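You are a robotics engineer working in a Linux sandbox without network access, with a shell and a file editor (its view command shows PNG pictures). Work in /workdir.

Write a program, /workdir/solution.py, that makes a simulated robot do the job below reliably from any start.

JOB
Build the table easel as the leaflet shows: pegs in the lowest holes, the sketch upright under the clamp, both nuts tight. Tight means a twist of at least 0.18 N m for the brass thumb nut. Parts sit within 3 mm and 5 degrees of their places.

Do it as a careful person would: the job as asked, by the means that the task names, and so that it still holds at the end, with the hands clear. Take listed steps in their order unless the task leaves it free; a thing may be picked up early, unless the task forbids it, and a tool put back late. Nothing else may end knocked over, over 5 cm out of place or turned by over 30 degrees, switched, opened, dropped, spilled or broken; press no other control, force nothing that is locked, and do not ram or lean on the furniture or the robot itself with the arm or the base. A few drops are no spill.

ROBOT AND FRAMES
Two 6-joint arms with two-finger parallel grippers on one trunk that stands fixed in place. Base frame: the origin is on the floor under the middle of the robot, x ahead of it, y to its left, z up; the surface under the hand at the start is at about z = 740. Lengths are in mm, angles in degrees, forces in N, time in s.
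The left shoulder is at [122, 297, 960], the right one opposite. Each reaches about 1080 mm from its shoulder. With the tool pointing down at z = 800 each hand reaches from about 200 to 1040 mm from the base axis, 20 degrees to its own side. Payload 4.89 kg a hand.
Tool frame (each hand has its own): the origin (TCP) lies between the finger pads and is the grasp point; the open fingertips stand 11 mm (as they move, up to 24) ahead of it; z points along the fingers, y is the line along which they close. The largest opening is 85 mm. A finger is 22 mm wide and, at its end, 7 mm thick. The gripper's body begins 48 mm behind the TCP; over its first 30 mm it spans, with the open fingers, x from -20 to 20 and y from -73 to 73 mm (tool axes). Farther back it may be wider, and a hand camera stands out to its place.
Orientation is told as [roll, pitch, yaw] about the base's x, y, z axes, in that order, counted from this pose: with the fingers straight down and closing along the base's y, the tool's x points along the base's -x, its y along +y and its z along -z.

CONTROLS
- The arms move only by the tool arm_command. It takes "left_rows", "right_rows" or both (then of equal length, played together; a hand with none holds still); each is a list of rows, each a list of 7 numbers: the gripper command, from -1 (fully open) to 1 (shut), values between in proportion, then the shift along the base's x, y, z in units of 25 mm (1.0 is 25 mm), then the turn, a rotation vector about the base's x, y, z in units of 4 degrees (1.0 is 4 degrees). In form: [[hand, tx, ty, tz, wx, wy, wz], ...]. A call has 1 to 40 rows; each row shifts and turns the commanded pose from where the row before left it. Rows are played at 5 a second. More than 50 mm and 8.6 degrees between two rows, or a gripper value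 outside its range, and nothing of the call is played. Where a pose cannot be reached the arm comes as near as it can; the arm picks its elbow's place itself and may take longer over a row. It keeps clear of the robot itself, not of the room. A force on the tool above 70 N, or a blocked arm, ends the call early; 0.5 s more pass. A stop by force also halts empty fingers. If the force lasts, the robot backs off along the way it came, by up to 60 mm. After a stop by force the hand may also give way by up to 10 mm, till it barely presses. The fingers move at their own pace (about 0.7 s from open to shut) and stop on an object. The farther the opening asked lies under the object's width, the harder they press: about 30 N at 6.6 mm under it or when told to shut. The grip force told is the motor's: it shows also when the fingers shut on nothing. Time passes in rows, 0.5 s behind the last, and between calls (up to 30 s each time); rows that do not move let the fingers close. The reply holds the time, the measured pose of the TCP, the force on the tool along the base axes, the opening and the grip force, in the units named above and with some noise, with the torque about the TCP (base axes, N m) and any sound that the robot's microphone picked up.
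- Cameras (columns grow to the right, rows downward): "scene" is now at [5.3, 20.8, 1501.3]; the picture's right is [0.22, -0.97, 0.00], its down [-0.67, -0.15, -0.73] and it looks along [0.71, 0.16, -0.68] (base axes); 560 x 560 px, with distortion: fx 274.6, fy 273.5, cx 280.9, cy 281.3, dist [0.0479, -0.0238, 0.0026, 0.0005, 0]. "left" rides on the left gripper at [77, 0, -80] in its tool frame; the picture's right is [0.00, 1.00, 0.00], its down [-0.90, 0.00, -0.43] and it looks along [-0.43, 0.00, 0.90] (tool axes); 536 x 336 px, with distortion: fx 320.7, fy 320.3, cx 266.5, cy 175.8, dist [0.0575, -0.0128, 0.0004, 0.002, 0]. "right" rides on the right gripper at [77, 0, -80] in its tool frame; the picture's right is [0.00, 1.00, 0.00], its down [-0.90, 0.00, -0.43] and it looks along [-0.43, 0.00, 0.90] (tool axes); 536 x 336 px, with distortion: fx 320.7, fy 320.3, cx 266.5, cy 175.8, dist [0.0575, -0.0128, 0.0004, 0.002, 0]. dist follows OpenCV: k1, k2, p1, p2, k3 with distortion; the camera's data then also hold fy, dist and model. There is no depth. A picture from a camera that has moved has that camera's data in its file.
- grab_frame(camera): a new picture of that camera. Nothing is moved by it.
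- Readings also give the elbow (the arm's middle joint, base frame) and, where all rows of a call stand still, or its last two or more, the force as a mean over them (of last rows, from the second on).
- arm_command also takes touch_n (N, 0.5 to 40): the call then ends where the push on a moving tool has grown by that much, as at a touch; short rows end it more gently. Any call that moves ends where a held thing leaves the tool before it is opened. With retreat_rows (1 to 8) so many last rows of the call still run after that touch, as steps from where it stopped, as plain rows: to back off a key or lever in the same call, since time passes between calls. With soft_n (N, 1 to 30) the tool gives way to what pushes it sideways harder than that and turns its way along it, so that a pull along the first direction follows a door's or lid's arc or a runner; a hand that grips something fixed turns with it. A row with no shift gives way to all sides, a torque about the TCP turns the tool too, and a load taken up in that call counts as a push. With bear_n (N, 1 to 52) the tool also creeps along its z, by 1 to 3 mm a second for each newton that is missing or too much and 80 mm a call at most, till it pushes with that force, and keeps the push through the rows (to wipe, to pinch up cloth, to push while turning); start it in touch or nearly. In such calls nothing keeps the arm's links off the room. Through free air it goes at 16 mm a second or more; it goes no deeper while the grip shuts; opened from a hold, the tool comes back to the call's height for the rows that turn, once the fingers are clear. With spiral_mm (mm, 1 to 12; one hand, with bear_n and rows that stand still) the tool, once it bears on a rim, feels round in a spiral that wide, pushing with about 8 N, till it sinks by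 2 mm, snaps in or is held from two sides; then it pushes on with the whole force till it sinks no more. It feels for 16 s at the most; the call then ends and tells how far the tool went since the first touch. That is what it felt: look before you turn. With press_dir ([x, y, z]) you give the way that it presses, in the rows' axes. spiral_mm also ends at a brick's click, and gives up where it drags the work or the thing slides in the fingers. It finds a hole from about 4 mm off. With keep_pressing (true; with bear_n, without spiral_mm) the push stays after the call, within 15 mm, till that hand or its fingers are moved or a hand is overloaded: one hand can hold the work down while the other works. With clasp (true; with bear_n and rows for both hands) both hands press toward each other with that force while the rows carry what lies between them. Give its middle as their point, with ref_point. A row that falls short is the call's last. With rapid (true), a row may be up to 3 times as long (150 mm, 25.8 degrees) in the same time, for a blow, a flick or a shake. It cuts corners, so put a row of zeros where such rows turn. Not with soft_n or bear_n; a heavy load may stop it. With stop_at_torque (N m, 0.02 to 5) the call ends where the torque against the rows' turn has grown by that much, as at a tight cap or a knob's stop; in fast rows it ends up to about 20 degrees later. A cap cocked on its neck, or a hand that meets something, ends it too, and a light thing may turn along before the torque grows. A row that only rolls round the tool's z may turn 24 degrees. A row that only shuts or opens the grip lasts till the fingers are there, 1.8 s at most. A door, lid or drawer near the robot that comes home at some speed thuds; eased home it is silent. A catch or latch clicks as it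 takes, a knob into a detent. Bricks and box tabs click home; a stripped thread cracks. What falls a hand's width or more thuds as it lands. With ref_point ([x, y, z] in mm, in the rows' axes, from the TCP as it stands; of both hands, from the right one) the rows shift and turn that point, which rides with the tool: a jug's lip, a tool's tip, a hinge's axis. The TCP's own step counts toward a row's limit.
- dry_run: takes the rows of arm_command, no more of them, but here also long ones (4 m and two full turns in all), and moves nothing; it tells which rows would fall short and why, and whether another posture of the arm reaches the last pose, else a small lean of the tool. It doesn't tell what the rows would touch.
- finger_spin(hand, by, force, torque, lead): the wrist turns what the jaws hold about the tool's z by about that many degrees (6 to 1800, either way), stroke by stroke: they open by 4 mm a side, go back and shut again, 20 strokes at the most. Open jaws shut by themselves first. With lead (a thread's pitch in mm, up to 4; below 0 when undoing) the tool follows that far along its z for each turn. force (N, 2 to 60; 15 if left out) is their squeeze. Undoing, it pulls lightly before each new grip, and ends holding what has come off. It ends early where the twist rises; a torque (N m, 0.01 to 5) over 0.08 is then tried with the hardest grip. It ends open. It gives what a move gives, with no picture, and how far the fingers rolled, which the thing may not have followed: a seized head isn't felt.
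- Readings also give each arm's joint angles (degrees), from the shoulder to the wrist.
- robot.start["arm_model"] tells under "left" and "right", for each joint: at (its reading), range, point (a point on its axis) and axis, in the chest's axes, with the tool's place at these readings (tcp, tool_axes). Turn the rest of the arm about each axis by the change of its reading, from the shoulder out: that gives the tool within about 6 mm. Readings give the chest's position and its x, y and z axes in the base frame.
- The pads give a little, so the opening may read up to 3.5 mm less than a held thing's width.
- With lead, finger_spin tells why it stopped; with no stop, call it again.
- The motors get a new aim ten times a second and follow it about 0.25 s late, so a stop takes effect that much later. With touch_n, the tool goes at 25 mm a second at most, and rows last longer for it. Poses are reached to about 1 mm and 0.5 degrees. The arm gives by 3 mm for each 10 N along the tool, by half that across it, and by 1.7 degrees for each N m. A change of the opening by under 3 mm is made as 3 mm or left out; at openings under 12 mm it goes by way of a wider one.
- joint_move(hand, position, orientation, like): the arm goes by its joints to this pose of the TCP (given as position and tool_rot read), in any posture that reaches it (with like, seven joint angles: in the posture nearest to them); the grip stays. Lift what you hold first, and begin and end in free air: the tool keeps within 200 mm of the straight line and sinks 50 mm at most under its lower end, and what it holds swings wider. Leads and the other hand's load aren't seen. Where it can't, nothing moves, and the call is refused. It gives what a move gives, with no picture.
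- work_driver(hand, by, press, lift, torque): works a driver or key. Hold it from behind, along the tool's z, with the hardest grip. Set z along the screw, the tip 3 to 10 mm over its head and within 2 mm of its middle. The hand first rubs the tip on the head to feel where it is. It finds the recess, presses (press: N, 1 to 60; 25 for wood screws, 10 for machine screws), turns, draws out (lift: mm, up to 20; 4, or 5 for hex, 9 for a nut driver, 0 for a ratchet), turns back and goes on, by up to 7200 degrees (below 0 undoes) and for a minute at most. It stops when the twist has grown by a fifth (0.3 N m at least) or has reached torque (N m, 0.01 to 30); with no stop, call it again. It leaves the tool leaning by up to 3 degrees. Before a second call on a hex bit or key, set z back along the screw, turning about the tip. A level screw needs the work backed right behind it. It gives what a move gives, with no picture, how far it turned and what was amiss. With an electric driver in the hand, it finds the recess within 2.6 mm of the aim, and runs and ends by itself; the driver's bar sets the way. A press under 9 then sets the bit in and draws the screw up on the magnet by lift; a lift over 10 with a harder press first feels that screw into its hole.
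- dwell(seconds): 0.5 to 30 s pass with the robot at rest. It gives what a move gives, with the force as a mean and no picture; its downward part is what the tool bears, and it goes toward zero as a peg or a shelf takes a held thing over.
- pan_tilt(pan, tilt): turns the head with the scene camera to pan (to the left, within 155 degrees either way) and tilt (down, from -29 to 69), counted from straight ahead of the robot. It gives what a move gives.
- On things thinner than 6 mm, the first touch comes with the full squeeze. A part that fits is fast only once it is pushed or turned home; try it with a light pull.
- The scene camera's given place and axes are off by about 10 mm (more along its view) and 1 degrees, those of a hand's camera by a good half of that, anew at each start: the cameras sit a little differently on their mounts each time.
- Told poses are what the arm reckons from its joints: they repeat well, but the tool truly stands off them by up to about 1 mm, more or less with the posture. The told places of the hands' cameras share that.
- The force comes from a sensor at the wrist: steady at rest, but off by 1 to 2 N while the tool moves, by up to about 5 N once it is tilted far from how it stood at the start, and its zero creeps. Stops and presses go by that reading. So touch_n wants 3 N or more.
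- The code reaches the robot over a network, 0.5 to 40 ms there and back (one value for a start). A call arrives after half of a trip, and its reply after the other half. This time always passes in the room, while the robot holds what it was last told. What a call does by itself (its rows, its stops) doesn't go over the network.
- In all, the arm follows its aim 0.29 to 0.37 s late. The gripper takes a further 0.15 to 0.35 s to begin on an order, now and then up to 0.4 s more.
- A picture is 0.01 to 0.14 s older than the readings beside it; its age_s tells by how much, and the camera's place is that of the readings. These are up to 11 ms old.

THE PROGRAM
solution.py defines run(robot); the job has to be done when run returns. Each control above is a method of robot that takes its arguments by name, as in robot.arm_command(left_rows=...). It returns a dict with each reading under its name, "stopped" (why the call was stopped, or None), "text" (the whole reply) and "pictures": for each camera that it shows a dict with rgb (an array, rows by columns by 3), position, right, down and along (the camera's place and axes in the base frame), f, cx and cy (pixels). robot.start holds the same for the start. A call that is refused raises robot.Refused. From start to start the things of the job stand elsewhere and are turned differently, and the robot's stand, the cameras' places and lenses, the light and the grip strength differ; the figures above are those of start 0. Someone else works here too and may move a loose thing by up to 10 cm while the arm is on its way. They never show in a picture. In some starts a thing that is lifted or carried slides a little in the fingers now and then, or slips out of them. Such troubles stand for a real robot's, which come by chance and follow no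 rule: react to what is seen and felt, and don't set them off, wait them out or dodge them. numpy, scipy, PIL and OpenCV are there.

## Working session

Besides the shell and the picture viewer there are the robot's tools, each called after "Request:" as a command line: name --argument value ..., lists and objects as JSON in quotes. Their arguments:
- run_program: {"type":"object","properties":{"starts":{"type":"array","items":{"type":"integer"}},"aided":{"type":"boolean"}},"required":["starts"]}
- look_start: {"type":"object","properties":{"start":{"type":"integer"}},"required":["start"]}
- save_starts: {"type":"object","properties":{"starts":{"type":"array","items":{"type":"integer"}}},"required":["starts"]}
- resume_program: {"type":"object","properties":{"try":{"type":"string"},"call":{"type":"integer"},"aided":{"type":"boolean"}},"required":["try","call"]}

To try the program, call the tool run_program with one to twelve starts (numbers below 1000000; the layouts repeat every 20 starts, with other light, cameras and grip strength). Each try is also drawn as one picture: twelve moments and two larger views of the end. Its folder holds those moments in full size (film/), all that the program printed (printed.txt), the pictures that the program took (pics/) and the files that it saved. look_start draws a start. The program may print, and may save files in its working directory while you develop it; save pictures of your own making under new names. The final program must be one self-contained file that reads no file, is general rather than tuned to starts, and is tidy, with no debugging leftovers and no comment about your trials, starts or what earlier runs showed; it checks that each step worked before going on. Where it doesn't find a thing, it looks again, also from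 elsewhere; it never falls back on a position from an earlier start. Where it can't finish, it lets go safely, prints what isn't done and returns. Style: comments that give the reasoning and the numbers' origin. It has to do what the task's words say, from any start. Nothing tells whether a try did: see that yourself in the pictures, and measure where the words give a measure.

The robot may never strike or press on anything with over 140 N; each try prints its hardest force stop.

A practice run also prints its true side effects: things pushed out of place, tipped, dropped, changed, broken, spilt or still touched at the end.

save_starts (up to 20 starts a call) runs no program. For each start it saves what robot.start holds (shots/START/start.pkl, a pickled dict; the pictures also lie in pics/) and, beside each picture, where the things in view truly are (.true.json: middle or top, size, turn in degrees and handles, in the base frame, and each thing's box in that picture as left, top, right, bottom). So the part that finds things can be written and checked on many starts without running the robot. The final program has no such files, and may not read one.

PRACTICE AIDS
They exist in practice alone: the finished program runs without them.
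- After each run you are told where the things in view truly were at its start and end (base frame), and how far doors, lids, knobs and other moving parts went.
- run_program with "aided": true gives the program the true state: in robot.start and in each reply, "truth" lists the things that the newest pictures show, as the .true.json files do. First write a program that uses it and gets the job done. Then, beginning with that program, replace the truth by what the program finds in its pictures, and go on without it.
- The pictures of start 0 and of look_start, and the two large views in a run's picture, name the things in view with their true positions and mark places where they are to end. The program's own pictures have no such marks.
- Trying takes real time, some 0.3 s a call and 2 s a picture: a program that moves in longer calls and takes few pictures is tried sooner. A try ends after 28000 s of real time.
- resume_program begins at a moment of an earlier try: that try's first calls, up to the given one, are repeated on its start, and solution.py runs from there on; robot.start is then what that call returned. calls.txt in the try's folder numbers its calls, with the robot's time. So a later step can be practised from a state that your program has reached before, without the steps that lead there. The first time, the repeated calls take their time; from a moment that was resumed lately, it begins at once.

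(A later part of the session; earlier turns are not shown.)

```bash
grep -h '~' /tmp/a.txt /tmp/b.txt | cut -c1-330; grep -h '^9 ' /tmp/a.txt; cd /workdir/dev; python3 - <<'E'
from t_st import *
W=state('042_start128',8)
k,p=STEPS[5]; th=W.loose('canvas')[0]
among=W.seatings(th,p)
for h in among: print(h.arm.side,'%.1f'%h.merit,h.grip.cost,h.grip.tool[:3,3].round(), round(h.grip.tool[0,0],2))
print([(h.arm.side,round(h.merit,1),h.grip.cost,h.opening) for h in W.holds(th,th.pose,among)])
E
```

```text
0  bas:L0>(655,110) base(655,110,-10) | upr:L-0 upr:L-3 peg:L-8 peg:R-1 led:L0 can:R-6 cla:L0 ~ rai:L0 was:L-5 was:R-6 nut:L-2 nut:L-4 cup:L-5 rows 1134 21s
4  cup:R-2>(660,-360) bas:L-4>(665,100) base(665,100,0) | upr:L0 upr:L0 peg:L-6 peg:L-5 ~>(629,300) ~ peg:R-5 led:L-10>(698,417) led:L0 can:R-8 cla:L0 rai:L-4 was:L-6 was:R-7 nut:R0>(630,-210) nut:L-2 nut:R0>(630,-210) nut:L-5 cup:R-5 rows 1557 42s
5  upr:L-8>(774,458) bas:L-4>(585,130) base(585,130,10) | upr:L0 upr:L0 peg:L-4 peg:R-3 led:L0 can:R-5 cla:L0 ~ rai:L0 was:L-6 was:R-6 nut:L-2 nut:L-2 cup:R-6 rows 1212 24s
15  bas:L0>(595,130) base(595,130,10) | upr:L0 upr:L-0 peg:L-5 peg:L-9>(600,-300) peg:R-3 led:L0 can:R-6 cla:L0 ~ rai:L-2 was:L-6 was:R-6 nut:L-2 nut:L-6 cup:R-5 rows 1228 31s
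9  bas:L0>(615,120) base(615,120,20) | upr:L0 upr:L-1 peg:L-0 peg:R-7 led:L-12>(608,447) led:L0 can:R-14 cla:L0 rai:L0 was:L-6 was:L-6 nut:L-2 nut:L-8 cup:R-5 rows 1189 27s
left -4.3 0.0 [-20.   0. 116.] -1.0
left -8.4 2.25 [-21.   0. 118.] -0.95
left -10.6 2.25 [-14.   0. 118.] -0.95
left -4.7 0.0 [ 20.  -0. 116.] 1.0
left -7.2 2.25 [ 21.  -0. 118.] 0.95
right -4.0 0.0 [-20.   0. 116.] -1.0
right -6.4 2.25 [-21.   0. 118.] -0.95
right -10.2 2.25 [-14.   0. 118.] -0.95
right -4.0 0.0 [ 20.  -0. 116.] 1.0
right -6.4 2.25 [ 21.  -0. 118.] 0.95
right -10.2 2.25 [ 14.  -0. 118.] 0.95
[('right', np.float64(-4.0), 0.0, np.float64(38.0)), ('right', np.float64(-4.0), 0.0, np.float64(38.0)), ('right', np.float64(-6.4), 2.25, np.float64(38.0)), ('right', np.float64(-6.4), 2.25, np.float64(38.0)), ('right', np.float64(-10.2), 2.25, np.float64(38.0)), ('right', np.float64(-10.2), 2.25, np.float64(38.0))]
```

```bash
cd /workdir/dev; python3 build.py z_catch.py
```

```text
2273 lines
```

Request:
run_program --starts '[129,130,131,132,133,134,135,136]' --aided true

```text
start 129: the program ran to its end; ended at 1090 s after 477 calls; force stops 0; side effects: none; picture: runs/043_start129/film.png
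truly, at the start (base frame, mm): easel base middle [631.0, 122.0, 770.0], turned -179.0 degrees; canvas ledge middle [907.0, 143.0, 749.0], turned 162.0 degrees; sketched canvas middle [904.0, -28.0, 811.0], turned -100.0 degrees; canvas clamp middle [737.0, 431.0, 749.0], turned -78.0 degrees; top rail middle [846.0, 450.0, 746.0], turned -82.0 degrees; steel water cup middle [543.0, -47.0, 765.0], turned 104.0 degrees; easel upright middle [532.0, 382.0, 748.0], turned 5.0 degrees; ledge peg middle [534.0, 13.0, 764.0], turned 11.0 degrees; brass washer middle [633.0, -59.0, 769.0], turned -89.0 degrees; easel upright middle [656.0, 430.0, 748.0], turned 2.0 degrees; ledge peg middle [790.0, -22.0, 764.0], turned 148.0 degrees; brass washer middle [634.0, -114.0, 769.0], turned -89.0 degrees; brass thumb nut middle [631.0, -189.0, 767.0], turned -89.0 degrees; brass thumb nut middle [687.0, -188.0, 767.0], turned -89.0 degrees; small parts block middle [658.0, -128.0, 754.0], turned -89.0 degrees; canvas holder middle [904.0, -28.0, 755.0], turned -100.0 degrees
truly, at the end (base frame, mm): easel base middle [614.0, 121.0, 770.0], turned -70.0 degrees; canvas ledge middle [642.0, 130.0, 845.0], turned -70.0 degrees; sketched canvas middle [649.0, 127.0, 912.0], turned -70.0 degrees; canvas clamp middle [666.0, 139.0, 976.0], turned -70.0 degrees; top rail middle [678.0, 144.0, 999.0], turned 109.0 degrees; steel water cup middle [595.0, 27.0, 774.0], turned 153.0 degrees; easel upright middle [678.0, 80.0, 888.0], turned -71.0 degrees; easel upright middle [638.0, 192.0, 888.0], turned -70.0 degrees; brass washer middle [699.0, 88.0, 1005.0], turned -169.0 degrees; brass thumb nut middle [661.0, 201.0, 1014.0], turned -81.0 degrees; brass thumb nut middle [701.0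, 88.0, 1014.0], turned -82.0 degrees
The easel is built.

start 130: the program ran to its end; ended at 1064 s after 478 calls; force stops 0; side effects: none; picture: runs/043_start130/film.png
truly, at the start (base frame, mm): easel base middle [947.0, 27.0, 770.0], turned -166.0 degrees; canvas ledge middle [679.0, 411.0, 749.0], turned -89.0 degrees; sketched canvas middle [806.0, -231.0, 811.0], turned -88.0 degrees; canvas clamp middle [777.0, 324.0, 749.0], turned -83.0 degrees; top rail middle [845.0, 370.0, 746.0], turned -90.0 degrees; steel water cup middle [663.0, -22.0, 765.0], turned -105.0 degrees; easel upright middle [577.0, 401.0, 748.0], turned 2.0 degrees; ledge peg middle [558.0, -217.0, 764.0], turned 132.0 degrees; brass washer middle [664.0, -142.0, 769.0], turned -100.0 degrees; easel upright middle [625.0, 399.0, 748.0], turned 0.0 degrees; ledge peg middle [599.0, 98.0, 764.0], turned 5.0 degrees; brass washer middle [654.0, -196.0, 769.0], turned -100.0 degrees; brass thumb nut middle [637.0, -269.0, 767.0], turned -100.0 degrees; brass thumb nut middle [692.0, -279.0, 767.0], turned -100.0 degrees; small parts block middle [675.0, -215.0, 754.0], turned -100.0 degrees; canvas holder middle [806.0, -231.0, 755.0], turned -88.0 degrees
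truly, at the end (base frame, mm): easel base middle [596.0, 80.0, 770.0], turned -90.0 degrees; canvas ledge middle [626.0, 80.0, 845.0], turned -90.0 degrees; sketched canvas middle [631.0, 80.0, 912.0], turned -90.0 degrees; canvas clamp middle [651.0, 81.0, 976.0], turned -90.0 degrees; top rail middle [665.0, 80.0, 998.0], turned 90.0 degrees; steel water cup middle [547.0, -2.0, 774.0], turned -104.0 degrees; easel upright middle [643.0, 21.0, 888.0], turned -90.0 degrees; ledge peg middle [615.0, 140.0, 831.0], turned 79.0 degrees; brass washer middle [666.0, 141.0, 1005.0], turned -136.0 degrees; easel upright middle [642.0, 140.0, 888.0], turned -90.0 degrees; brass washer middle [666.0, 21.0, 1005.0], turned 26.0 degrees; brass thumb nut middle [667.0, 140.0, 1014.0], turned -98.0 degrees; brass thumb nut middle [667.0, 21.0, 1014.0], turned -161.0 degrees
The easel is built.

start 131: the program ran to its end; ended at 1439 s after 666 calls; force stops 0; side effects: none; picture: runs/043_start131/film.png
truly, at the start (base frame, mm): easel base middle [955.0, 42.0, 770.0], turned 179.0 degrees; canvas ledge middle [691.0, 379.0, 749.0], turned -96.0 degrees; sketched canvas middle [794.0, -204.0, 811.0], turned -75.0 degrees; canvas clamp middle [778.0, 351.0, 749.0], turned -84.0 degrees; top rail middle [849.0, 283.0, 746.0], turned -88.0 degrees; steel water cup middle [662.0, 98.0, 765.0], turned 145.0 degrees; easel upright middle [552.0, 381.0, 748.0], turned 14.0 degrees; ledge peg middle [736.0, 35.0, 764.0], turned -122.0 degrees; brass washer middle [632.0, -100.0, 769.0], turned -89.0 degrees; easel upright middle [627.0, 316.0, 748.0], turned 0.0 degrees; ledge peg middle [647.0, -314.0, 764.0], turned -147.0 degrees; brass washer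 middle [633.0, -155.0, 769.0], turned -89.0 degrees; brass thumb nut middle [631.0, -230.0, 767.0], turned -89.0 degrees; brass thumb nut middle [687.0, -229.0, 767.0], turned -89.0 degrees; small parts block middle [658.0, -170.0, 754.0], turned -89.0 degrees; canvas holder middle [794.0, -204.0, 755.0], turned -75.0 degrees
truly, at the end (base frame, mm): easel base middle [565.0, 109.0, 770.0], turned -90.0 degrees; canvas ledge middle [595.0, 110.0, 846.0], turned -90.0 degrees; sketched canvas middle [599.0, 110.0, 912.0], turned -91.0 degrees; canvas clamp middle [620.0, 110.0, 976.0], turned -90.0 degrees; top rail middle [634.0, 109.0, 998.0], turned 89.0 degrees; steel water cup middle [515.0, 28.0, 774.0], turned -141.0 degrees; easel upright middle [612.0, 50.0, 888.0], turned -90.0 degrees; ledge peg middle [584.0, 169.0, 831.0], turned -107.0 degrees; easel upright middle [612.0, 169.0, 888.0], turned -90.0 degrees; ledge peg middle [584.0, 49.0, 831.0], turned 76.0 degrees; brass thumb nut middle [636.0, 169.0, 1014.0], turned -102.0 degrees; brass thumb nut middle [636.0, 50.0, 1014.0], turned -115.0 degrees
While setting the base: the upright is not where it was.
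While fitting the ledge: the ledge has slipped out of the fingers.
While fitting the canvas: the canvas sticks 6 mm short of its place.
The easel is built.

start 132: the program ran to its end; ended at 1393 s after 688 calls; force stops 0; side effects: none; picture: runs/043_start132/film.png
truly, at the start (base frame, mm): easel base middle [748.0, 18.0, 770.0], turned 7.0 degrees; canvas ledge middle [592.0, 332.0, 749.0], turned -90.0 degrees; sketched canvas middle [746.0, -218.0, 811.0], turned -104.0 degrees; canvas clamp middle [673.0, 224.0, 749.0], turned -90.0 degrees; top rail middle [743.0, 278.0, 746.0], turned -96.0 degrees; steel water cup middle [557.0, 82.0, 765.0], turned -164.0 degrees; easel upright middle [450.0, 277.0, 748.0], turned -16.0 degrees; ledge peg middle [500.0, -10.0, 764.0], turned 25.0 degrees; brass washer middle [559.0, -226.0, 769.0], turned -98.0 degrees; easel upright middle [526.0, 324.0, 748.0], turned 0.0 degrees; ledge peg middle [431.0, -156.0, 764.0], turned 61.0 degrees; brass washer middle [551.0, -281.0, 769.0], turned -98.0 degrees; brass thumb nut middle [537.0, -354.0, 767.0], turned -98.0 degrees; brass thumb nut middle [593.0, -362.0, 767.0], turned -98.0 degrees; easel leaflet middle [905.0, 409.0, 873.0], turned -92.0 degrees; small parts block middle [573.0, -299.0, 754.0], turned -98.0 degrees
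truly, at the end (base frame, mm): easel base middle [605.0, -1.0, 770.0], turned -90.0 degrees; canvas ledge middle [635.0, 0.0, 846.0], turned -90.0 degrees; sketched canvas middle [640.0, 0.0, 912.0], turned -90.0 degrees; canvas clamp middle [660.0, -1.0, 976.0], turned -89.0 degrees; top rail middle [675.0, 0.0, 998.0], turned -89.0 degrees; steel water cup middle [594.0, 482.0, 765.0], turned -172.0 degrees; easel upright middle [652.0, -61.0, 888.0], turned -90.0 degrees; easel upright middle [652.0, 59.0, 888.0], turned -90.0 degrees; brass thumb nut middle [676.0, 60.0, 1014.0], turned 104.0 degrees
While fitting the upright: the upright is not where it was.
While fitting the nut: the nut has fallen off its stud.
While fitting the nut: no nut is in sight.
While fitting the nut: no nut is in sight.
While fitting the nut: no nut is in sight.
While fitting the nut: no nut is in sight.
While fitting the nut: no nut is in sight.
Not done: fitting the nut; fitting the cup.

start 133: the program ran to its end; ended at 1091 s after 516 calls; force stops 0; side effects: none; picture: runs/043_start133/film.png
truly, at the start (base frame, mm): easel base middle [719.0, 50.0, 770.0], turned -93.0 degrees; canvas ledge middle [753.0, 339.0, 749.0], turned -86.0 degrees; sketched canvas middle [884.0, -173.0, 811.0], turned -107.0 degrees; canvas clamp middle [826.0, 320.0, 749.0], turned -90.0 degrees; top rail middle [906.0, 344.0, 746.0], turned -77.0 degrees; steel water cup middle [584.0, -39.0, 765.0], turned -134.0 degrees; easel upright middle [599.0, 361.0, 748.0], turned 8.0 degrees; ledge peg middle [916.0, -47.0, 764.0], turned -69.0 degrees; brass washer middle [670.0, -146.0, 769.0], turned -96.0 degrees; easel upright middle [678.0, 324.0, 748.0],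 turned 3.0 degrees; ledge peg middle [693.0, -359.0, 764.0], turned 126.0 degrees; brass washer middle [664.0, -200.0, 769.0], turned -96.0 degrees; brass thumb nut middle [651.0, -274.0, 767.0], turned -96.0 degrees; brass thumb nut middle [707.0, -280.0, 767.0], turned -96.0 degrees; small parts block middle [686.0, -218.0, 754.0], turned -96.0 degrees
truly, at the end (base frame, mm): 
While fitting the nut: the nut has fallen off its stud.
While fitting the nut: no free way for the right arm.
While fitting the nut: no free way for the right arm.
While fitting the nut: no free way for the right arm.
While fitting the nut: no free way for the right arm.
While fitting the nut: no free way for the right arm.
While fitting the nut: no free way for the right arm.
While clearing the hands: no free way for the right arm.
Not done: fitting the nut; fitting the cup.

start 134: the program ran to its end; ended at 1371 s after 659 calls; force stops 0; side effects: none; picture: runs/043_start134/film.png
truly, at the start (base frame, mm): easel base middle [650.0, 87.0, 770.0], turned -92.0 degrees; canvas ledge middle [590.0, 346.0, 749.0], turned -88.0 degrees; sketched canvas middle [666.0, -290.0, 811.0], turned -109.0 degrees; canvas clamp middle [675.0, 341.0, 749.0], turned -100.0 degrees; top rail middle [761.0, 340.0, 746.0], turned -96.0 degrees; steel water cup middle [472.0, 29.0, 765.0], turned -60.0 degrees; easel upright middle [452.0, 242.0, 748.0], turned 11.0 degrees; ledge peg middle [813.0, -24.0, 764.0], turned -92.0 degrees; brass washer middle [500.0, -222.0, 769.0], turned -93.0 degrees; easel upright middle [526.0, 317.0, 748.0], turned -3.0 degrees; ledge peg middle [866.0, -50.0, 764.0], turned 180.0 degrees; brass washer middle [497.0, -277.0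, 769.0], turned -93.0 degrees; brass thumb nut middle [489.0, -351.0, 767.0], turned -93.0 degrees; brass thumb nut middle [545.0, -354.0, 767.0], turned -93.0 degrees; small parts block middle [520.0, -293.0, 754.0], turned -93.0 degrees; canvas holder middle [666.0, -290.0, 755.0], turned -109.0 degrees
truly, at the end (base frame, mm): easel base middle [605.0, -50.0, 770.0], turned -91.0 degrees; canvas ledge middle [635.0, -49.0, 846.0], turned -91.0 degrees; sketched canvas middle [641.0, -50.0, 912.0], turned -91.0 degrees; canvas clamp middle [661.0, -48.0, 976.0], turned -91.0 degrees; top rail middle [675.0, -49.0, 999.0], turned 89.0 degrees; steel water cup middle [472.0, 29.0, 765.0], turned -60.0 degrees; easel upright middle [652.0, -109.0, 888.0], turned -91.0 degrees; ledge peg middle [625.0, 11.0, 831.0], turned 105.0 degrees; easel upright middle [653.0, 11.0, 888.0], turned -91.0 degrees; ledge peg middle [624.0, -109.0, 832.0], turned -91.0 degrees; brass thumb nut middle [678.0, 11.0, 1014.0], turned -9.0 degrees; small parts block middle [520.0, -293.0, 754.0], turned -93.0 degrees
While fitting the nut: the nut has fallen off its stud.
While fitting the nut: no free way for the right arm.
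While fitting the nut: no free way for the right arm.
While fitting the nut: no free way for the right arm.
While fitting the nut: no free way for the right arm.
While fitting the nut: no free way for the right arm.
While fitting the nut: no free way for the right arm.
Not done: fitting the nut; fitting the cup.

start 135: the program ran to its end; ended at 1376 s after 613 calls; force stops 0; side effects: none; picture: runs/043_start135/film.png
truly, at the start (base frame, mm): easel base middle [676.0, 119.0, 770.0], turned -71.0 degrees; canvas ledge middle [693.0, 437.0, 749.0], turned -87.0 degrees; sketched canvas middle [792.0, -143.0, 811.0], turned -85.0 degrees; canvas clamp middle [815.0, 360.0, 749.0], turned 85.0 degrees; top rail middle [940.0, 123.0, 746.0], turned -45.0 degrees; steel water cup middle [519.0, -251.0, 765.0], turned 14.0 degrees; easel upright middle [522.0, 402.0, 748.0], turned 1.0 degrees; ledge peg middle [989.0, -20.0, 764.0], turned -85.0 degrees; brass washer middle [641.0, -69.0, 769.0], turned -94.0 degrees; easel upright middle [613.0, 445.0, 748.0], turned 10.0 degrees; ledge peg middle [603.0, -283.0, 764.0], turned 20.0 degrees; brass washer middle [637.0, -124.0, 769.0], turned -94.0 degrees; brass thumb nut middle [628.0, -199.0, 767.0], turned -94.0 degrees; brass thumb nut middle [684.0, -203.0, 767.0], turned -94.0 degrees; small parts block middle [660.0, -141.0, 754.0], turned -94.0 degrees; canvas holder middle [792.0, -143.0, 755.0], turned -85.0 degrees
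truly, at the end (base frame, mm): easel base middle [599.0, 134.0, 770.0], turned -78.0 degrees; canvas ledge middle [628.0, 140.0, 845.0], turned -78.0 degrees; sketched canvas middle [634.0, 140.0, 912.0], turned -78.0 degrees; canvas clamp middle [654.0, 146.0, 976.0], turned -78.0 degrees; top rail middle [668.0, 148.0, 998.0], turned 102.0 degrees; steel water cup middle [568.0, 43.0, 774.0], turned -7.0 degrees; easel upright middle [658.0, 85.0, 888.0], turned -78.0 degrees; easel upright middle [633.0, 202.0, 888.0], turned -78.0 degrees; brass washer middle [681.0, 90.0, 1005.0], turned 168.0 degrees; brass thumb nut middle [682.0, 91.0, 1014.0], turned 174.0 degrees; brass thumb nut middle [657.0, 207.0, 1014.0], turned -58.0 degrees
While fitting the rail: the rail has slipped out of the fingers.
While fitting the rail: the rail is not where it was.
While fitting the nut: the nut has slipped out of the fingers.
The easel is built.

start 136: the program ran to its end; ended at 1260 s after 570 calls; force stops 0; side effects: none; picture: runs/043_start136/film.png
truly, at the start (base frame, mm): easel base middle [609.0, 91.0, 770.0], turned -171.0 degrees; canvas ledge middle [645.0, 326.0, 749.0], turned -94.0 degrees; sketched canvas middle [872.0, -110.0, 811.0], turned -106.0 degrees; canvas clamp middle [735.0, 363.0, 749.0], turned -86.0 degrees; top rail middle [795.0, 320.0, 746.0], turned -90.0 degrees; steel water cup middle [671.0, -60.0, 765.0], turned -176.0 degrees; easel upright middle [515.0, 378.0, 748.0], turned -3.0 degrees; ledge peg middle [477.0, -33.0, 764.0], turned -153.0 degrees; brass washer middle [571.0, -164.0, 769.0], turned -86.0 degrees; easel upright middle [568.0, 365.0, 748.0], turned -3.0 degrees; ledge peg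 middle [611.0, -65.0, 764.0], turned -133.0 degrees; brass washer middle [575.0, -219.0, 769.0], turned -86.0 degrees; brass thumb nut middle [576.0, -294.0, 767.0], turned -86.0 degrees; brass thumb nut middle [631.0, -290.0, 767.0], turned -86.0 degrees; small parts block middle [599.0, -232.0, 754.0], turned -86.0 degrees; easel leaflet middle [964.0, 261.0, 873.0], turned -101.0 degrees
truly, at the end (base frame, mm): easel base middle [566.0, 80.0, 770.0], turned -70.0 degrees; canvas ledge middle [593.0, 90.0, 846.0], turned -70.0 degrees; sketched canvas middle [594.0, 100.0, 912.0], turned -71.0 degrees; canvas clamp middle [617.0, 99.0, 976.0], turned -70.0 degrees; top rail middle [630.0, 104.0, 998.0], turned 110.0 degrees; steel water cup middle [547.0, -15.0, 774.0], turned 116.0 degrees; easel upright middle [630.0, 40.0, 888.0], turned -70.0 degrees; brass washer middle [651.0, 49.0, 1005.0], turned -133.0 degrees; easel upright middle [589.0, 152.0, 888.0], turned -69.0 degrees; brass washer middle [611.0, 160.0, 1005.0], turned 59.0 degrees; brass thumb nut middle [612.0, 160.0, 1014.0], turned -32.0 degrees; brass thumb nut middle [653.0, 49.0, 1014.0], turned -128.0 degrees
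While fitting the canvas: the canvas is not seen in its place.
While fitting the canvas: no hand can bring a canvas to its place.
The easel is built.
```

```bash
cd /workdir; for s in 129 130 132 133 134; do echo "== $s"; grep -E " X |fingers rolled|TROUBLE" runs/043_start$s/log.txt | sed 's/  */ /g' | grep -v "no free way\|no nut" | cut -c1-150 | head -62; done | head -230
```

```text
== 129
 600.8 X try 2.35 idle [ 0.06 -0.11 -0.12] q -64.92
 602.4 X touch 8.83
 603.9 X bear [-1.65 2.39 8.88] [-0.38 -0.64 4.15]
 608.1 X back -140 [-1.03 1.94 8.93] [-0.78 -1.85 4.22] [-0.09 0.02 -0.02] None
 611.9 X on 120 [-0.56 2.13 9.05] [-0.02 0.2 3.4 ] [-0.13 -0.03 0.01] None
 615.7 X on 120 [-0.55 2.04 8.78] [ 0.63 -0.64 4.87] [-0.09 -0.11 0.01] None
 617.2 X pull 1 [-1.27 2.7 8.71] [ 0.64 -0.45 2.01] vs idle 2.13 False
 618.6 X pull 2 [-1.23 2.61 8.8 ] [-0.07 -0.26 -0.08] vs idle 0.04 False
 620.0 X pull 3 [-1.2 2.37 10.49] [-0.53 -0.49 -1.14] vs idle -1.01 False
 622.9 X bear [-0.98 2.4 8.86] [-0.5 -0.18 3.51]
 629.7 X undo -240 [-2.02 2.17 8.86] [-0.17 -0.98 2.56] [-0.05 -0.01 -0.01] None
 630.9 X undo -20 [-1.86 1.87 8.87] [-1.18 -1.32 5.04] [-0.14 0. -0.01] None
 632.9 X lifted [-1.96 2.13 11.57] -0.60 False
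 641.4 X try 0 idle [-1.05 -0.16 -0.54] q -64.66
 643.9 X touch 6.53
 645.3 X bear [0.09 0.53 6.55] [-0.57 -0.4 4.61]
 649.5 X back -140 [ 0.3 -0.14 1.96] [-1.38 -1.2 3.13] [-0.17 -0.07 -0.24] None
 653.4 X on 120 [0.62 0.08 1.61] [0.55 0.06 3.07] [-0.22 0.03 0.04] None
 657.2 X on 120 [ 0.63 -0.33 1.4 ] [-1.03 -1.92 5.63] [0.06 0.08 0. ] None
 658.8 X pull 1 [ 0.64 -0.43 1.38] [-0.78 -1.24 3.33] vs idle 3.88 False
 660.2 X pull 2 [ 0.58 -0.59 1.44] [-0.72 -0.86 0.56] vs idle 1.11 False
 661.9 X pull 3 [ 0.68 -0.04 1.55] [-0.69 -1.55 -2.91] vs idle -2.37 False
 664.7 X bear [ 0.41 -0.29 1.4 ] [-0.69 -1.63 3.61]
 726.5 # left ['fingers rolled: 890.0', 'strokes: 6'] [-1.08 0.34 3.86] 26.00
 788.7 # left ['fingers rolled: 900.0', 'strokes: 6'] [-0.04 0.47 -0.19] 39.10
 814.3 # left ['fingers rolled: 130.0', 'strokes: 3', 'stopped: the twist at the wrist rose to the torque asked for'] [-0.05 0.42 0.5 ] 39.10
 845.8 X try 2.94 idle [-0.54 0.05 -0.39] q 33.24
 847.5 X touch 8.65
 848.9 X bear [2.04 2.79 8.69] [-0.02 -0.05 3.93]
 850.7 X back -40 [0.99 2.89 8.79] [-1.88 0.52 5.3 ] [-0.05 -0.02 -0.03] None
 854.5 X on 120 [2.47 2.35 8.9 ] [ 0.21 -0.26 2.7 ] [-0.06 0. -0.02] None
 858.4 X on 120 [1.82 2.18 9.05] [-0.15 -1.03 2.86] [-0.04 0.04 -0.01] None
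 860.0 X pull 1 [1.92 2.15 9.04] [-0.06 -0.39 2.16] vs idle 2.55 False
 861.4 X pull 2 [1.27 3.14 9.03] [-0.1 -0.02 -0.3 ] vs idle 0.10 False
 863.0 X pull 3 [ 1.15 2.82 10.39] [-0.28 0.09 -0.83] vs idle -0.43 False
 865.9 X bear [2.33 2.39 8.98] [-0.41 0.53 3.78]
 872.7 X undo -240 [2.09 2.87 8.76] [-0.36 0.65 5.22] [ 0. 0.05 -0.06] None
 873.9 X undo -20 [1.56 2.5 8.75] [-0.94 1.1 3.88] [-0.08 0.07 -0.04] None
 875.9 X lifted [ 1.73 3.09 10.9 ] -0.66 False
 881.6 X try 0 idle [-0.42 0.22 -0.97] q 33.04
 884.1 X touch 6.60
 885.5 X bear [-0.06 0.29 6.7 ] [-0.18 -0.3 4.24]
 887.3 X back -40 [0.09 0.07 5.41] [-0.73 0.35 2.92] [-0.14 0.04 -0.17] None
 891.3 X on 120 [0.45 0. 5.01] [-0.04 0.14 3.29] [-0.11 0.1 0. ] None
 895.1 X on 120 [ 0.02 -0.13 4.66] [-1.14 -0.3 4.84] [-0.02 0.1 -0.02] None
 896.5 X pull 1 [-0.07 -0.11 4.76] [-0.67 -0.01 0.28] vs idle 1.25 False
 898.0 X pull 2 [-0.07 -0.11 4.76] [-0.79 -0.02 -0.05] vs idle 0.92 False
 899.6 X pull 3 [-0.14 -0.3 4.73] [-0.61 0.27 -3.08] vs idle -2.11 False
 902.4 X bear [ 0.06 -0.03 4.68] [-0.95 -0.38 3.62]
 964.2 # left ['fingers rolled: 880.0', 'strokes: 6'] [-0.03 1.02 3.62] 26.90
1026.1 # left ['fingers rolled: 900.0', 'strokes: 6'] [ 0.19 -0.11 0.07] 39.60
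1051.1 # left ['fingers rolled: 130.0', 'strokes: 3', 'stopped: the twist at the wrist rose to the torque asked for'] [-0.46 0.37 -0.22] 40.50
== 130
 616.2 X try 1.48 idle [ 1.4 -0.03 -0.93] q 132.10
 617.8 X touch 8.35
 619.2 X bear [-0.56 1.04 8.34] [1.4 0.09 3.39]
 623.0 X on 120 [-0.87 0.94 8.38] [ 2.11 -1.21 4.04] [ 0.18 0.01 -0.03] None
 626.8 X on 120 [-1.44 1.06 6.52] [ 0.69 -0.83 -0.98] [ 0.25 -0.01 -0.03] None
 628.3 X pull 1 [-1.26 1.77 8.18] [ 1.62 -0.79 -4.62] vs idle -3.69 True
 630.7 X bear [-0.97 0.78 7.99] [1.53 0.08 3.42]
 637.5 X undo -240 [-1.18 0.59 7.99] [ 1.1 -1.42 3.08] [ 0.2 0.06 -0.04] None
 639.5 X lifted [-1.01 1.56 9.71] 0.13 False
 643.5 X try 0 idle [ 1.4 -0.01 -1.02] q 132.39
 645.9 X touch 5.87
 647.3 X bear [0.41 0.44 5.79] [ 1.24 -0.29 3.83]
 651.1 X on 120 [-0.41 0.16 5.06] [ 2.01 -0.52 4.17] [ 0.24 0.04 -0.01] None
 654.9 X on 120 [-0.41 -0.09 4.34] [ 1.81 -0.35 2.27] [0.23 0.03 0. ] None
 656.5 X pull 1 [-0.51 -0.02 4.26] [ 1.39 -0.47 2.26] vs idle 3.28 False
 657.9 X pull 2 [-0.5 -0.04 4.36] [ 1.41 -0.33 -0.16] vs idle 0.86 False
 659.3 X pull 3 [-0.6 -0.15 4.44] [ 1.43 -0.21 -3.1 ] vs idle -2.08 False
 661.9 X bear [-0.6 0.28 4.32] [ 1.39 -0.73 3.15]
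 723.7 # left ['fingers rolled: 940.0', 'strokes: 6'] [-0.11 -1.38 3.24] 26.70
 785.6 # left ['fingers rolled: 900.0', 'strokes: 6'] [-0.06 -1.53 -0.46] 40.80
 809.5 # left ['fingers rolled: 83.0', 'strokes: 3', 'stopped: the twist at the wrist rose to the torque asked for'] [-0.63 -1.62 -0.61] 40.80
 841.2 X try 2.38 idle [-0.3 -0.1 0.53] q -66.55
 843.6 X touch 7.40
 845.0 X bear [ 2.47 -0.19 7.48] [-0.37 -0.27 4.4 ]
 846.0 X back -10 [ 2.43 -0.16 7.48] [-0.09 0.28 3.51] [0.02 0.01 0. ] None
 849.8 X on 120 [ 1.77 -0.1 7.61] [-1.79 -0.14 4. ] [ 0.01 -0.02 0. ] None
 853.6 X on 120 [ 1.75 -0.18 7.61] [-1.29 0.51 4.18] [ 0.02 -0.06 -0.02] None
 855.2 X pull 1 [ 1.73 -0.18 7.61] [-0.45 0.13 1.05] vs idle 0.52 False
 856.8 X pull 2 [ 3.03 -0.24 8.33] [-0.05 -0.03 0.2 ] vs idle -0.33 False
 858.2 X pull 3 [ 3.24 -0.91 9.59] [-0.21 -0.06 0.15] vs idle -0.38 False
 860.8 X bear [ 2.46 -0.37 5.41] [-0.39 0.06 2.67]
 867.6 X undo -240 [ 2.4 0.01 -1.36] [0. 1.41 0.95] [-0.03 0.04 -0.2 ] None
 868.9 X undo -20 [ 2.33 0.19 -2.07] [0.01 1.26 3.32] [-0.01 0.05 -0.25] None
 870.5 X lifted [ 2.46 -1.05 -1.72] -0.10 True
 936.8 # right ['fingers rolled: 1150.0', 'strokes: 7'] [-0.3 0. 0.5] 26.10
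 998.7 # right ['fingers rolled: 900.0', 'strokes: 6'] [0. 0.02 0.61] 39.30
1033.8 # right ['fingers rolled: 151.0', 'strokes: 4', 'stopped: the twist at the wrist rose to the torque asked for'] [ 0.29 -0.5 0.88] 39.30
== 132
 189.4 TROUBLE the upright is not where it was 
 660.3 X try 1.22 idle [ 1.29 -0.36 0.14] q -93.80
 663.0 X touch 6.51
 664.5 X bear [1.03 0.16 6.57] [2.31 0.31 4.04]
 668.4 X on 120 [ 0.04 -0.06 6.18] [ 1.78 -0.13 3.41] [-0.37 -0.04 0.09] None
 672.3 X on 120 [0.42 0.89 5.59] [ 0.67 -0.24 1.71] [-0.25 0.01 0.07] None
 673.8 X pull 1 [0.5 0.96 5.66] [ 1.07 -0.22 -1.22] vs idle -1.36 False
 675.5 X pull 2 [0.52 0.58 6.64] [ 0.94 0.12 -2.9 ] vs idle -3.03 False
 677.1 X pull 3 [0.58 0.69 7.84] [ 1.19 0.08 -2.96] vs idle -3.10 False
 680.1 X bear [0.14 0.49 5.58] [1.6 0.65 2.79]
 687.0 X undo -240 [0.52 1.14 6.26] [2.57 0.04 3.1 ] [-0.32 0.07 0.01] None
 688.9 X lifted [0.86 0.34 9.31] -0.22 False
 693.3 X try 0 idle [ 2.06 0.76 -0.23] q -94.19
 696.0 X touch 6.04
 697.5 X bear [-0.66 0.72 6.04] [1.96 0.13 4.17]
 701.4 X on 120 [-1.16 0.88 5.86] [1.95 0.76 3.14] [-0.3 -0.15 0.08] None
 705.4 X on 120 [-0.86 1.06 5.51] [2.43 0.6 3.63] [-0.28 -0.17 0.06] None
 707.1 X pull 1 [-0.99 1.02 5.53] [1.87 0.35 0.85] vs idle 1.08 False
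 708.8 X pull 2 [-0.93 1.14 5.7 ] [ 1.71 0.37 -2.04] vs idle -1.81 False
 710.3 X pull 3 [-0.87 0.63 6.7 ] [ 1.96 0.32 -3.13] vs idle -2.90 False
 713.3 X bear [-0.94 0.72 5.37] [2.53 0.18 3.06]
 777.4 # right ['fingers rolled: 910.0', 'strokes: 6'] [-0.8 2.1 3.28] 26.80
 842.2 # right ['fingers rolled: 900.0', 'strokes: 6'] [-1.48 2.25 0.9 ] 40.40
 867.4 # right ['fingers rolled: 127.0', 'strokes: 3', 'stopped: the twist at the wrist rose to the torque asked for'] [-0.87 1.45 1.12] 40.40
 895.8 X try 2.74 idle [-1.6 -1.31 0.97] q 107.39
 897.6 X touch 8.41
 899.1 X bear [1.58 2.78 8.45] [-2.45 -2.23 4.47]
 904.4 X back -180 [1.42 3.09 8.6 ] [-2.21 -0.86 3.9 ] [-0.23 -0.16 0.03] None
 908.3 X on 120 [1.47 2.22 8.83] [-0.81 -2.21 4.05] [-0.23 -0.19 0.03] None
 912.2 X on 120 [1.54 3.21 8.74] [-1.91 -2.27 3.83] [-0.31 -0.16 0.06] None
 913.7 X pull 1 [1.66 3.21 8.74] [-1.81 -1.74 1.67] vs idle 0.70 False
 915.2 X pull 2 [1.44 2.94 9.8 ] [-2.16 -1.52 0.9 ] vs idle -0.06 False
 916.9 X pull 3 [ 1.74 2.77 10.68] [-2.29 -1.61 0.76] vs idle -0.20 False
 919.7 X bear [1.94 3.41 8.46] [-1.2 -0.9 3.25]
 926.6 X undo -240 [2.12 3.01 8.43] [-1.7 -0.05 0.8 ] [-0.21 -0.05 0.02] None
 927.9 X undo -20 [1.34 3.22 8.43] [-3.61 -0.94 5.41] [-0.18 -0.15 0.02] None
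 929.8 X lifted [ 1.59 2.64 10.26] -0.74 False
 933.1 X try 0 idle [-2. -0.74 -0.35] q -175.34
 934.9 X touch 8.47
 936.4 X bear [0.86 1.99 8.53] [-2.06 -0.9 4.65]
 940.3 X on 120 [1.15 1.16 8.54] [-0.81 -2.58 3.88] [-0.23 -0.17 0.02] None
 944.2 X on 120 [0.86 1.14 8.59] [-0.71 -2.66 4.27] [-0.22 -0.18 0.03] None
 945.7 X pull 1 [0.94 1.17 8.59] [-1.19 -1.72 1.65] vs idle 2.00 False
 947.2 X pull 2 [1.04 1.62 9.4 ] [-1.76 -1.27 0.61] vs idle 0.96 False
 948.9 X pull 3 [ 1.04 1.81 10.55] [-1.84 -1.26 0.64] vs idle 0.99 False
 951.9 X bear [1.34 1.27 8.61] [-1.41 -1.06 3.28]
 973.4 # right ['heard: thud', 'fingers rolled: 90.0', 'strokes: 2', 'stopped: the grip shut on nothing'] [-0.42 1.4 3.42] 26.80
 973.4 TROUBLE the nut has fallen off its stud 
== 133
 634.4 X try 2.79 idle [ 0.1 0.69 -0.37] q -74.51
 636.1 X touch 8.31
 637.6 X bear [2.05 2.28 8.27] [-0.57 0.93 4.36]
 642.1 X back -150 [1.08 2.37 8.31] [-0.9 -0.27 3.41] [0.02 0.08 0. ] None
 646.0 X on 120 [2.26 1.98 8.23] [0.1 0.7 3.7] [ 0.01 0.24 -0.01] None
 649.9 X on 120 [2.52 2.14 8.34] [ 0.4 -0.4 3.59] [-0.01 0.16 0.01] None
 651.4 X pull 1 [2.52 2.19 8.34] [-0.01 0.13 0.92] vs idle 1.30 False
 652.9 X pull 2 [1.12 2.97 9.52] [-0.12 0.48 0.02] vs idle 0.40 False
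 654.5 X pull 3 [ 1.32 2.66 10.07] [ 0.02 0.45 -0.58] vs idle -0.21 False
 657.5 X bear [1.72 2.48 8.4 ] [0.22 1.12 3.2 ]
 664.4 X undo -240 [1.21 2.3 8.35] [-1.4 0.48 4.28] [ 0.03 0.16 -0.01] None
 665.6 X undo -20 [1.24 2.32 8.43] [-0.9 0.44 3.45] [-0.01 0.13 0.01] None
 667.7 X lifted [ 2.35 2.82 11.08] -0.43 False
 676.9 X try 0 idle [ 0.2 0.57 -0.3 ] q -74.61
 678.6 X touch 8.26
 680.1 X bear [-0.29 0.47 8.26] [0.09 0.43 4.49]
 684.6 X back -150 [0.16 0.19 8.24] [-0.4 0.87 2.82] [-0.1 0.18 0.02] None
 688.5 X on 120 [0.44 0.42 8.3 ] [0.9 1.07 2.86] [0.01 0.12 0. ] None
 692.4 X on 120 [ 0.04 -0.12 8.18] [0.5 1.56 3.47] [-0.03 0.22 0. ] None
 694.0 X pull 1 [0.17 0.76 8.36] [ 0.01 0.85 -0.21] vs idle 0.09 False
 695.5 X pull 2 [0.07 0.27 9.28] [ 0.28 0.75 -0.31] vs idle -0.01 False
 697.2 X pull 3 [ 0.18 0.2 10.18] [ 0.22 0.68 -0.76] vs idle -0.47 False
 700.0 X bear [0.17 0.12 8.22] [0.41 0.81 3.68]
 717.7 # left ['heard: thud', 'fingers rolled: 0.0', 'strokes: 0', 'stopped: the grip shut on nothing'] [ 1.51 -0.41 3.45] 26.90
 717.7 TROUBLE the nut has fallen off its stud 
 863.1 X try 2.87 idle [0.2 1.3 0.67] q -74.69
 864.9 X touch 8.12
 866.4 X bear [-0.99 -1.89 8.14] [0.85 1.58 4.34]
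 870.9 X back -150 [-0.8 -2.09 8.1 ] [2.09 1.56 3.47] [ 0.07 0.21 -0.01] None
 874.7 X on 120 [-1.03 -2.09 8.01] [0.5 0.81 3.12] [0.01 0.15 0.02] None
 878.6 X on 120 [-1.81 -1.58 8.14] [-0.2 0.73 3. ] [ 0.02 0.12 -0.01] None
 880.3 X pull 1 [-1.32 -2.1 8.24] [-0.51 1.05 1.57] vs idle 0.90 False
 882.0 X pull 2 [-1.52 -0.99 8.26] [-0.06 0.9 -0.15] vs idle -0.81 False
 883.5 X pull 3 [-1.22 -1.36 9.62] [ 0.03 0.9 -0.42] vs idle -1.09 False
 886.2 X bear [-1.62 -1.71 8.32] [-0.05 0.41 3.64]
 893.1 X undo -240 [-0.88 -2.32 2.44] [0.8 0.83 3.02] [-0.09 0.08 -0.46] None
 894.4 X undo -20 [-0.93 -1.88 1.81] [0.9 1.22 2.59] [ 0.09 0.21 -0.1 ] None
 896.0 X lifted [-0.91 -2.02 2.08] -0.86 True
 962.3 # left ['fingers rolled: 1150.0', 'strokes: 7'] [ 1. -0.6 -0.4] 26.50
1026.4 # left ['fingers rolled: 900.0', 'strokes: 6'] [ 1.01 -0.36 0.08] 38.90
1051.7 # left ['fingers rolled: 127.0', 'strokes: 3', 'stopped: the twist at the wrist rose to the torque asked for'] [ 1.73 -0.97 -0.45] 39.30
== 134
 584.6 X try 1.62 idle [ 0.37 -0.16 0.19] q -97.21
 586.4 X touch 9.04
 587.9 X bear [0.79 0.67 9.02] [0.31 0.11 4.26]
 591.8 X on 120 [0.37 1.56 9.14] [-0.14 0.13 3.35] [-0.02 -0.04 0.02] None
 595.6 X on 120 [0.68 2.02 9.16] [0.95 1.05 2.89] [-0.06 -0.03 0.02] None
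 597.3 X pull 1 [0.81 1.23 9.08] [1.11 1.39 2.89] vs idle 2.69 False
 599.0 X pull 2 [0.87 1.33 9.67] [0.75 0.56 0.34] vs idle 0.15 False
 600.7 X pull 3 [ 0.58 0.61 10.94] [ 0.65 0.28 -0.41] vs idle -0.60 False
 603.7 X bear [0.79 1. 9.02] [0.7 0.15 3.24]
 610.5 X undo -240 [0.95 1.62 9.02] [1.65 1.08 3.22] [-0.1 -0.04 0.02] None
 612.6 X lifted [ 0.22 0.35 11.74] -0.69 False
 617.0 X try 0 idle [ 0.8 0.41 -0.86] q -97.28
 618.8 X touch 8.99
 620.3 X bear [-0.26 -0.65 9.03] [0.88 0.71 4. ]
 624.1 X on 120 [-0.84 -0.38 8.98] [ 0.31 -0.3 4.1 ] [-0.07 0. 0.01] None
 628.0 X on 120 [-0.41 -0.29 8.96] [0.81 1.22 3.28] [-0.03 -0.05 0.03] None
 629.5 X pull 1 [-0.32 -0.09 9.02] [0.54 0.55 0.9 ] vs idle 1.76 False
 631.2 X pull 2 [-0.29 -0.04 9.82] [ 0.42 0.2 -0.07] vs idle 0.80 False
 632.9 X pull 3 [-0.34 0.07 10.72] [ 0.36 0.13 -0.11] vs idle 0.75 False
 635.9 X bear [-0.71 -0.57 9.03] [0.6 0.44 3.09]
 653.4 # right ['heard: thud', 'fingers rolled: 0.0', 'strokes: 0', 'stopped: the grip shut on nothing'] [-0.07 0.3 3.16] 26.90
 653.4 TROUBLE the nut has fallen off its stud 
 769.5 X try 2.30 idle [ 0.35 0.21 -0.78] q -97.99
 771.3 X touch 9.05
 772.8 X bear [0.72 1.71 8.97] [0.59 0.56 4.23]
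 776.7 X on 120 [1.09 2.16 6.6 ] [-0.04 -0.29 3.31] [ 0.02 -0.17 0.04] None
 780.8 X on 120 [0.57 1.88 6.15] [0.09 0.15 4.04] [ 0.01 -0.15 0.05] None
 782.5 X pull 1 [0.51 1.81 6.17] [ 0.22 -0. 0.28] vs idle 1.07 False
 784.2 X pull 2 [0.48 1.75 6.38] [ 0.1 0.02 -2.52] vs idle -1.74 False
 785.9 X pull 3 [0.41 2.15 7.54] [-0.08 0.07 -3.24] vs idle -2.46 False
 788.6 X bear [0.61 1.66 6.19] [0.54 0.13 3.64]
 795.5 X undo -240 [0.33 2.17 6.56] [0.69 0.19 4.18] [-0.06 -0.02 0.01] None
 797.6 X lifted [0.05 1.33 8.46] 0.19 False
 801.9 X try 0 idle [ 0.45 -0.21 -0.82] q -97.55
 804.6 X touch 6.51
 806.1 X bear [0.39 0.09 6.53] [0.79 0.46 4.36]
 810.0 X on 120 [0.23 0.32 6.18] [0.86 1.3 2.75] [-0.05 -0.04 0.06] None
 813.9 X on 120 [0.56 0.07 5.87] [0.39 0.87 3.28] [0. 0. 0.05] None
 815.4 X pull 1 [0.62 0.12 5.85] [0.49 0.44 0.41] vs idle 1.23 False
 816.9 X pull 2 [-0.56 -0.23 6.14] [ 0.94 0.5 -2.82] vs idle -1.99 False
 818.6 X pull 3 [-0.25 0.36 7.12] [ 0.28 0.27 -3.06] vs idle -2.23 False
 821.3 X bear [-0.2 0.25 5.71] [0.48 0.16 3.03]
 886.4 # right ['fingers rolled: 910.0', 'strokes: 6'] [0.21 0.33 3.05] 26.90
 952.2 # right ['fingers rolled: 900.0', 'strokes: 6'] [-0.82 0. 0.1 ] 39.90
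 977.4 # right ['fingers rolled: 104.0', 'strokes: 3', 'stopped: the twist at the wrist rose to the torque asked for'] [-1.45 0.06 0.24] 39.20
```

```bash
cd /workdir; for s in 133 134; do echo "== $s"; awk '/TROUBLE the nut has fallen/{f=1} f' runs/043_start$s/log.txt | grep -v " X " | sed 's/  */ /g' | grep -B14 -A5 -m1 "no free way" | cut -c1-170; done; echo == 132; awk '/TROUBLE the nut has fallen/{f=1} f' runs/043_start132/log.txt | sed 's/  */ /g' | grep -v "seat \|arrived" | head -30 | cut -c1-150
```

```text
== 133
1026.4 # left ['fingers rolled: 900.0', 'strokes: 6'] [ 1.01 -0.36 0.08] 38.90
1026.4 spin 1800 2050.00 39.30 [ 1.73 -0.97 -0.45] [0.12 0.3 0. ]
1051.7 # left ['fingers rolled: 127.0', 'strokes: 3', 'stopped: the twist at the wrist rose to the torque asked for'] [ 1.73 -0.97 -0.45] 39.30
1051.7 spin 1800 2177.00 39.30 [ 1.45 -0.21 -0.19] [0.01 0.22 0.04]
1054.3 result [-0.91 -0.46 1.18 -0.07 0.22 -0. ] 0.83 [0.83, 0.85, 0.26]
1054.3 == checkpoint 14
1054.3 take nut right merit -17.4 cost 10.0 opening 48
1058.3 arrived 1.07 0.41
1058.3 route (10, 0.05)
1069.2 arrived 0.82 0.21
1069.2 sight nut [-2.05 0.03 1.16 -0. -0. -0.01] 0.81
1072.2 down [-0.52 0.25 -0.31 0.03 -0.2 0.03] [ 1.2 -2.8 -3. ] None 
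1074.1 shut [-0.17 0.25 -0.1 0.03 -0.2 0.03] 26.90 39.10 [ 1.11 -2.88 -3.01]
1075.8 route (10, 0.05)
1075.8 TROUBLE no free way for the right arm 
1077.5 arrived 0.69 0.04
1077.5 in hand [-0.15 0.08 -0.21 0. -0.01 0. ] 0.92
1085.0 # right ['stopped in row 34 (right hand): TOUCH'] [ 1.4 -2.9 -3.8] 26.90
1085.0 set down [ 0.25 0.33 -0.62] [ 1.5 -3.1 -2.5] stopped in row 34 (right hand): the force on the tool changed by as much as was asked; the commanded pose now lies on 
1088.5 route (10, 0.05)
== 134
 801.9 [-0.62 0.12 11.41 0.16 -0.07 -0.14] [0. 0. 0.] [0. 0. 0.] 26.90
 802.8 [ 0.63 0.3 9.12 0.16 -0.07 -0.14] [0.1 0.37 0.34] [-0.08 0.01 0.01] 26.90
 803.7 [ 0.53 0.15 6.61 0.16 -0.07 -0.14] [0.04 0.26 1.79] [-0.05 -0. 0.03] 26.90
 804.6 [ 0.73 0.58 6.51 0.06 -0.16 -0.13] [0.38 0.44 7.63] [-0.08 -0.05 0.02] 26.90
 886.4 # right ['fingers rolled: 910.0', 'strokes: 6'] [0.21 0.33 3.05] 26.90
 886.4 spin 1800 910.00 39.90 [-0.82 0. 0.1 ] [-0.01 -0.08 0.03]
 952.2 # right ['fingers rolled: 900.0', 'strokes: 6'] [-0.82 0. 0.1 ] 39.90
 952.2 spin 1800 1810.00 39.20 [-1.45 0.06 0.24] [ 0.02 -0.15 0.03]
 977.4 # right ['fingers rolled: 104.0', 'strokes: 3', 'stopped: the twist at the wrist rose to the torque asked for'] [-1.45 0.06 0.24] 39.20
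 977.4 spin 1800 1914.00 39.20 [-0.96 0.08 0.03] [ 0.01 -0.13 0.03]
 980.0 result [ 1.48 -0.21 0.57 -0.24 0.25 -0. ] 0.90 [0.9, 0.9, 0.31]
 980.0 == checkpoint 14
 980.0 take nut right merit -19.6 cost 10.0 opening 48
 980.0 route (10, 0.05)
 980.0 TROUBLE no free way for the right arm 
 988.7 arrived 0.94 0.20
1005.3 arrived 1.37 0.28
1020.0 found easel 0.64 [606.32 -49.43 740.39]
1020.0 found leaflet 0.50 [823.48 243.96 739.75] -95
1020.0 found block 0.95 [ 520.69 -292.89 739.75] 87
== 132
 973.4 TROUBLE the nut has fallen off its stud 
1010.8 found easel 0.75 [605.9 -0.57 739.83]
1010.8 found leaflet 0.44 [810.19 412.49 739.7 ] -92
1010.8 found block 0.96 [ 573.7 -299.15 739.7 ] 82
1010.8 found cup 0.79 [593.01 483.29 739.7 ] 0
1022.5 hunt nut 0.32 [1036.83 38.65 752.04] 0
1022.5 == checkpoint 114
1026.0 result [ 0.92 -0.33 -0.73 0.09 0.09 -0. ] 0.37 [0.37, 0.35, 0.22]
1037.4 result [ 1.86 -0.33 -2.32 -0.07 -0.05 -0. ] 0.35 [0.35, 0.31, 0.25]
1037.4 TROUBLE no nut is in sight 
1073.0 found easel 0.78 [605.46 -0.39 739.83]
1073.0 found leaflet 0.51 [809.72 417.41 739.7 ] -92
1073.0 found block 0.95 [ 573.44 -299.37 739.7 ] 82
1073.0 found cup 0.82 [593.44 483.35 739.7 ] 0
1104.1 hunt nut 0.30 [1033.85 31.4 767.2 ] 3
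1104.1 close 0.33 [1036.82 32.33 751.78] tilt 25.18
1104.1 == checkpoint 214
1111.4 result [ 0.86 0.07 -0.51 0.06 0.03 0. ] 0.32 [0.32, 0.25, 0.2]
1122.8 result [ 2.07 0.37 -1.89 0.28 0.03 0. ] 0.35 [0.35, 0.32, 0.29]
1122.8 TROUBLE no nut is in sight 
1158.3 found easel 0.81 [605.58 -0.13 739.83]
1158.3 found leaflet 0.55 [820.04 400.44 739.7 ] -89
1158.3 found block 0.92 [ 573.46 -298.75 739.7 ] 82
1158.3 found cup 0.82 [593.86 482.17 739.7 ] 0
1170.6 route (10, 0.05)
1188.9 hunt nut 0.33 [1031.43 147.67 752.04] 1
1196.8 hunt nut 0.31 [1061.37 180.91 767.2 ] 1
1196.8 == checkpoint 314
1200.3 result [ 1.23 0.52 -1.05 0.05 0.07 0. ] 0.37 [0.37, 0.35, 0.27]
1211.7 result [ 1.43 0.47 -1.23 0.3 -0.11 0. ] 0.33 [0.33, 0.31, 0.29]
```

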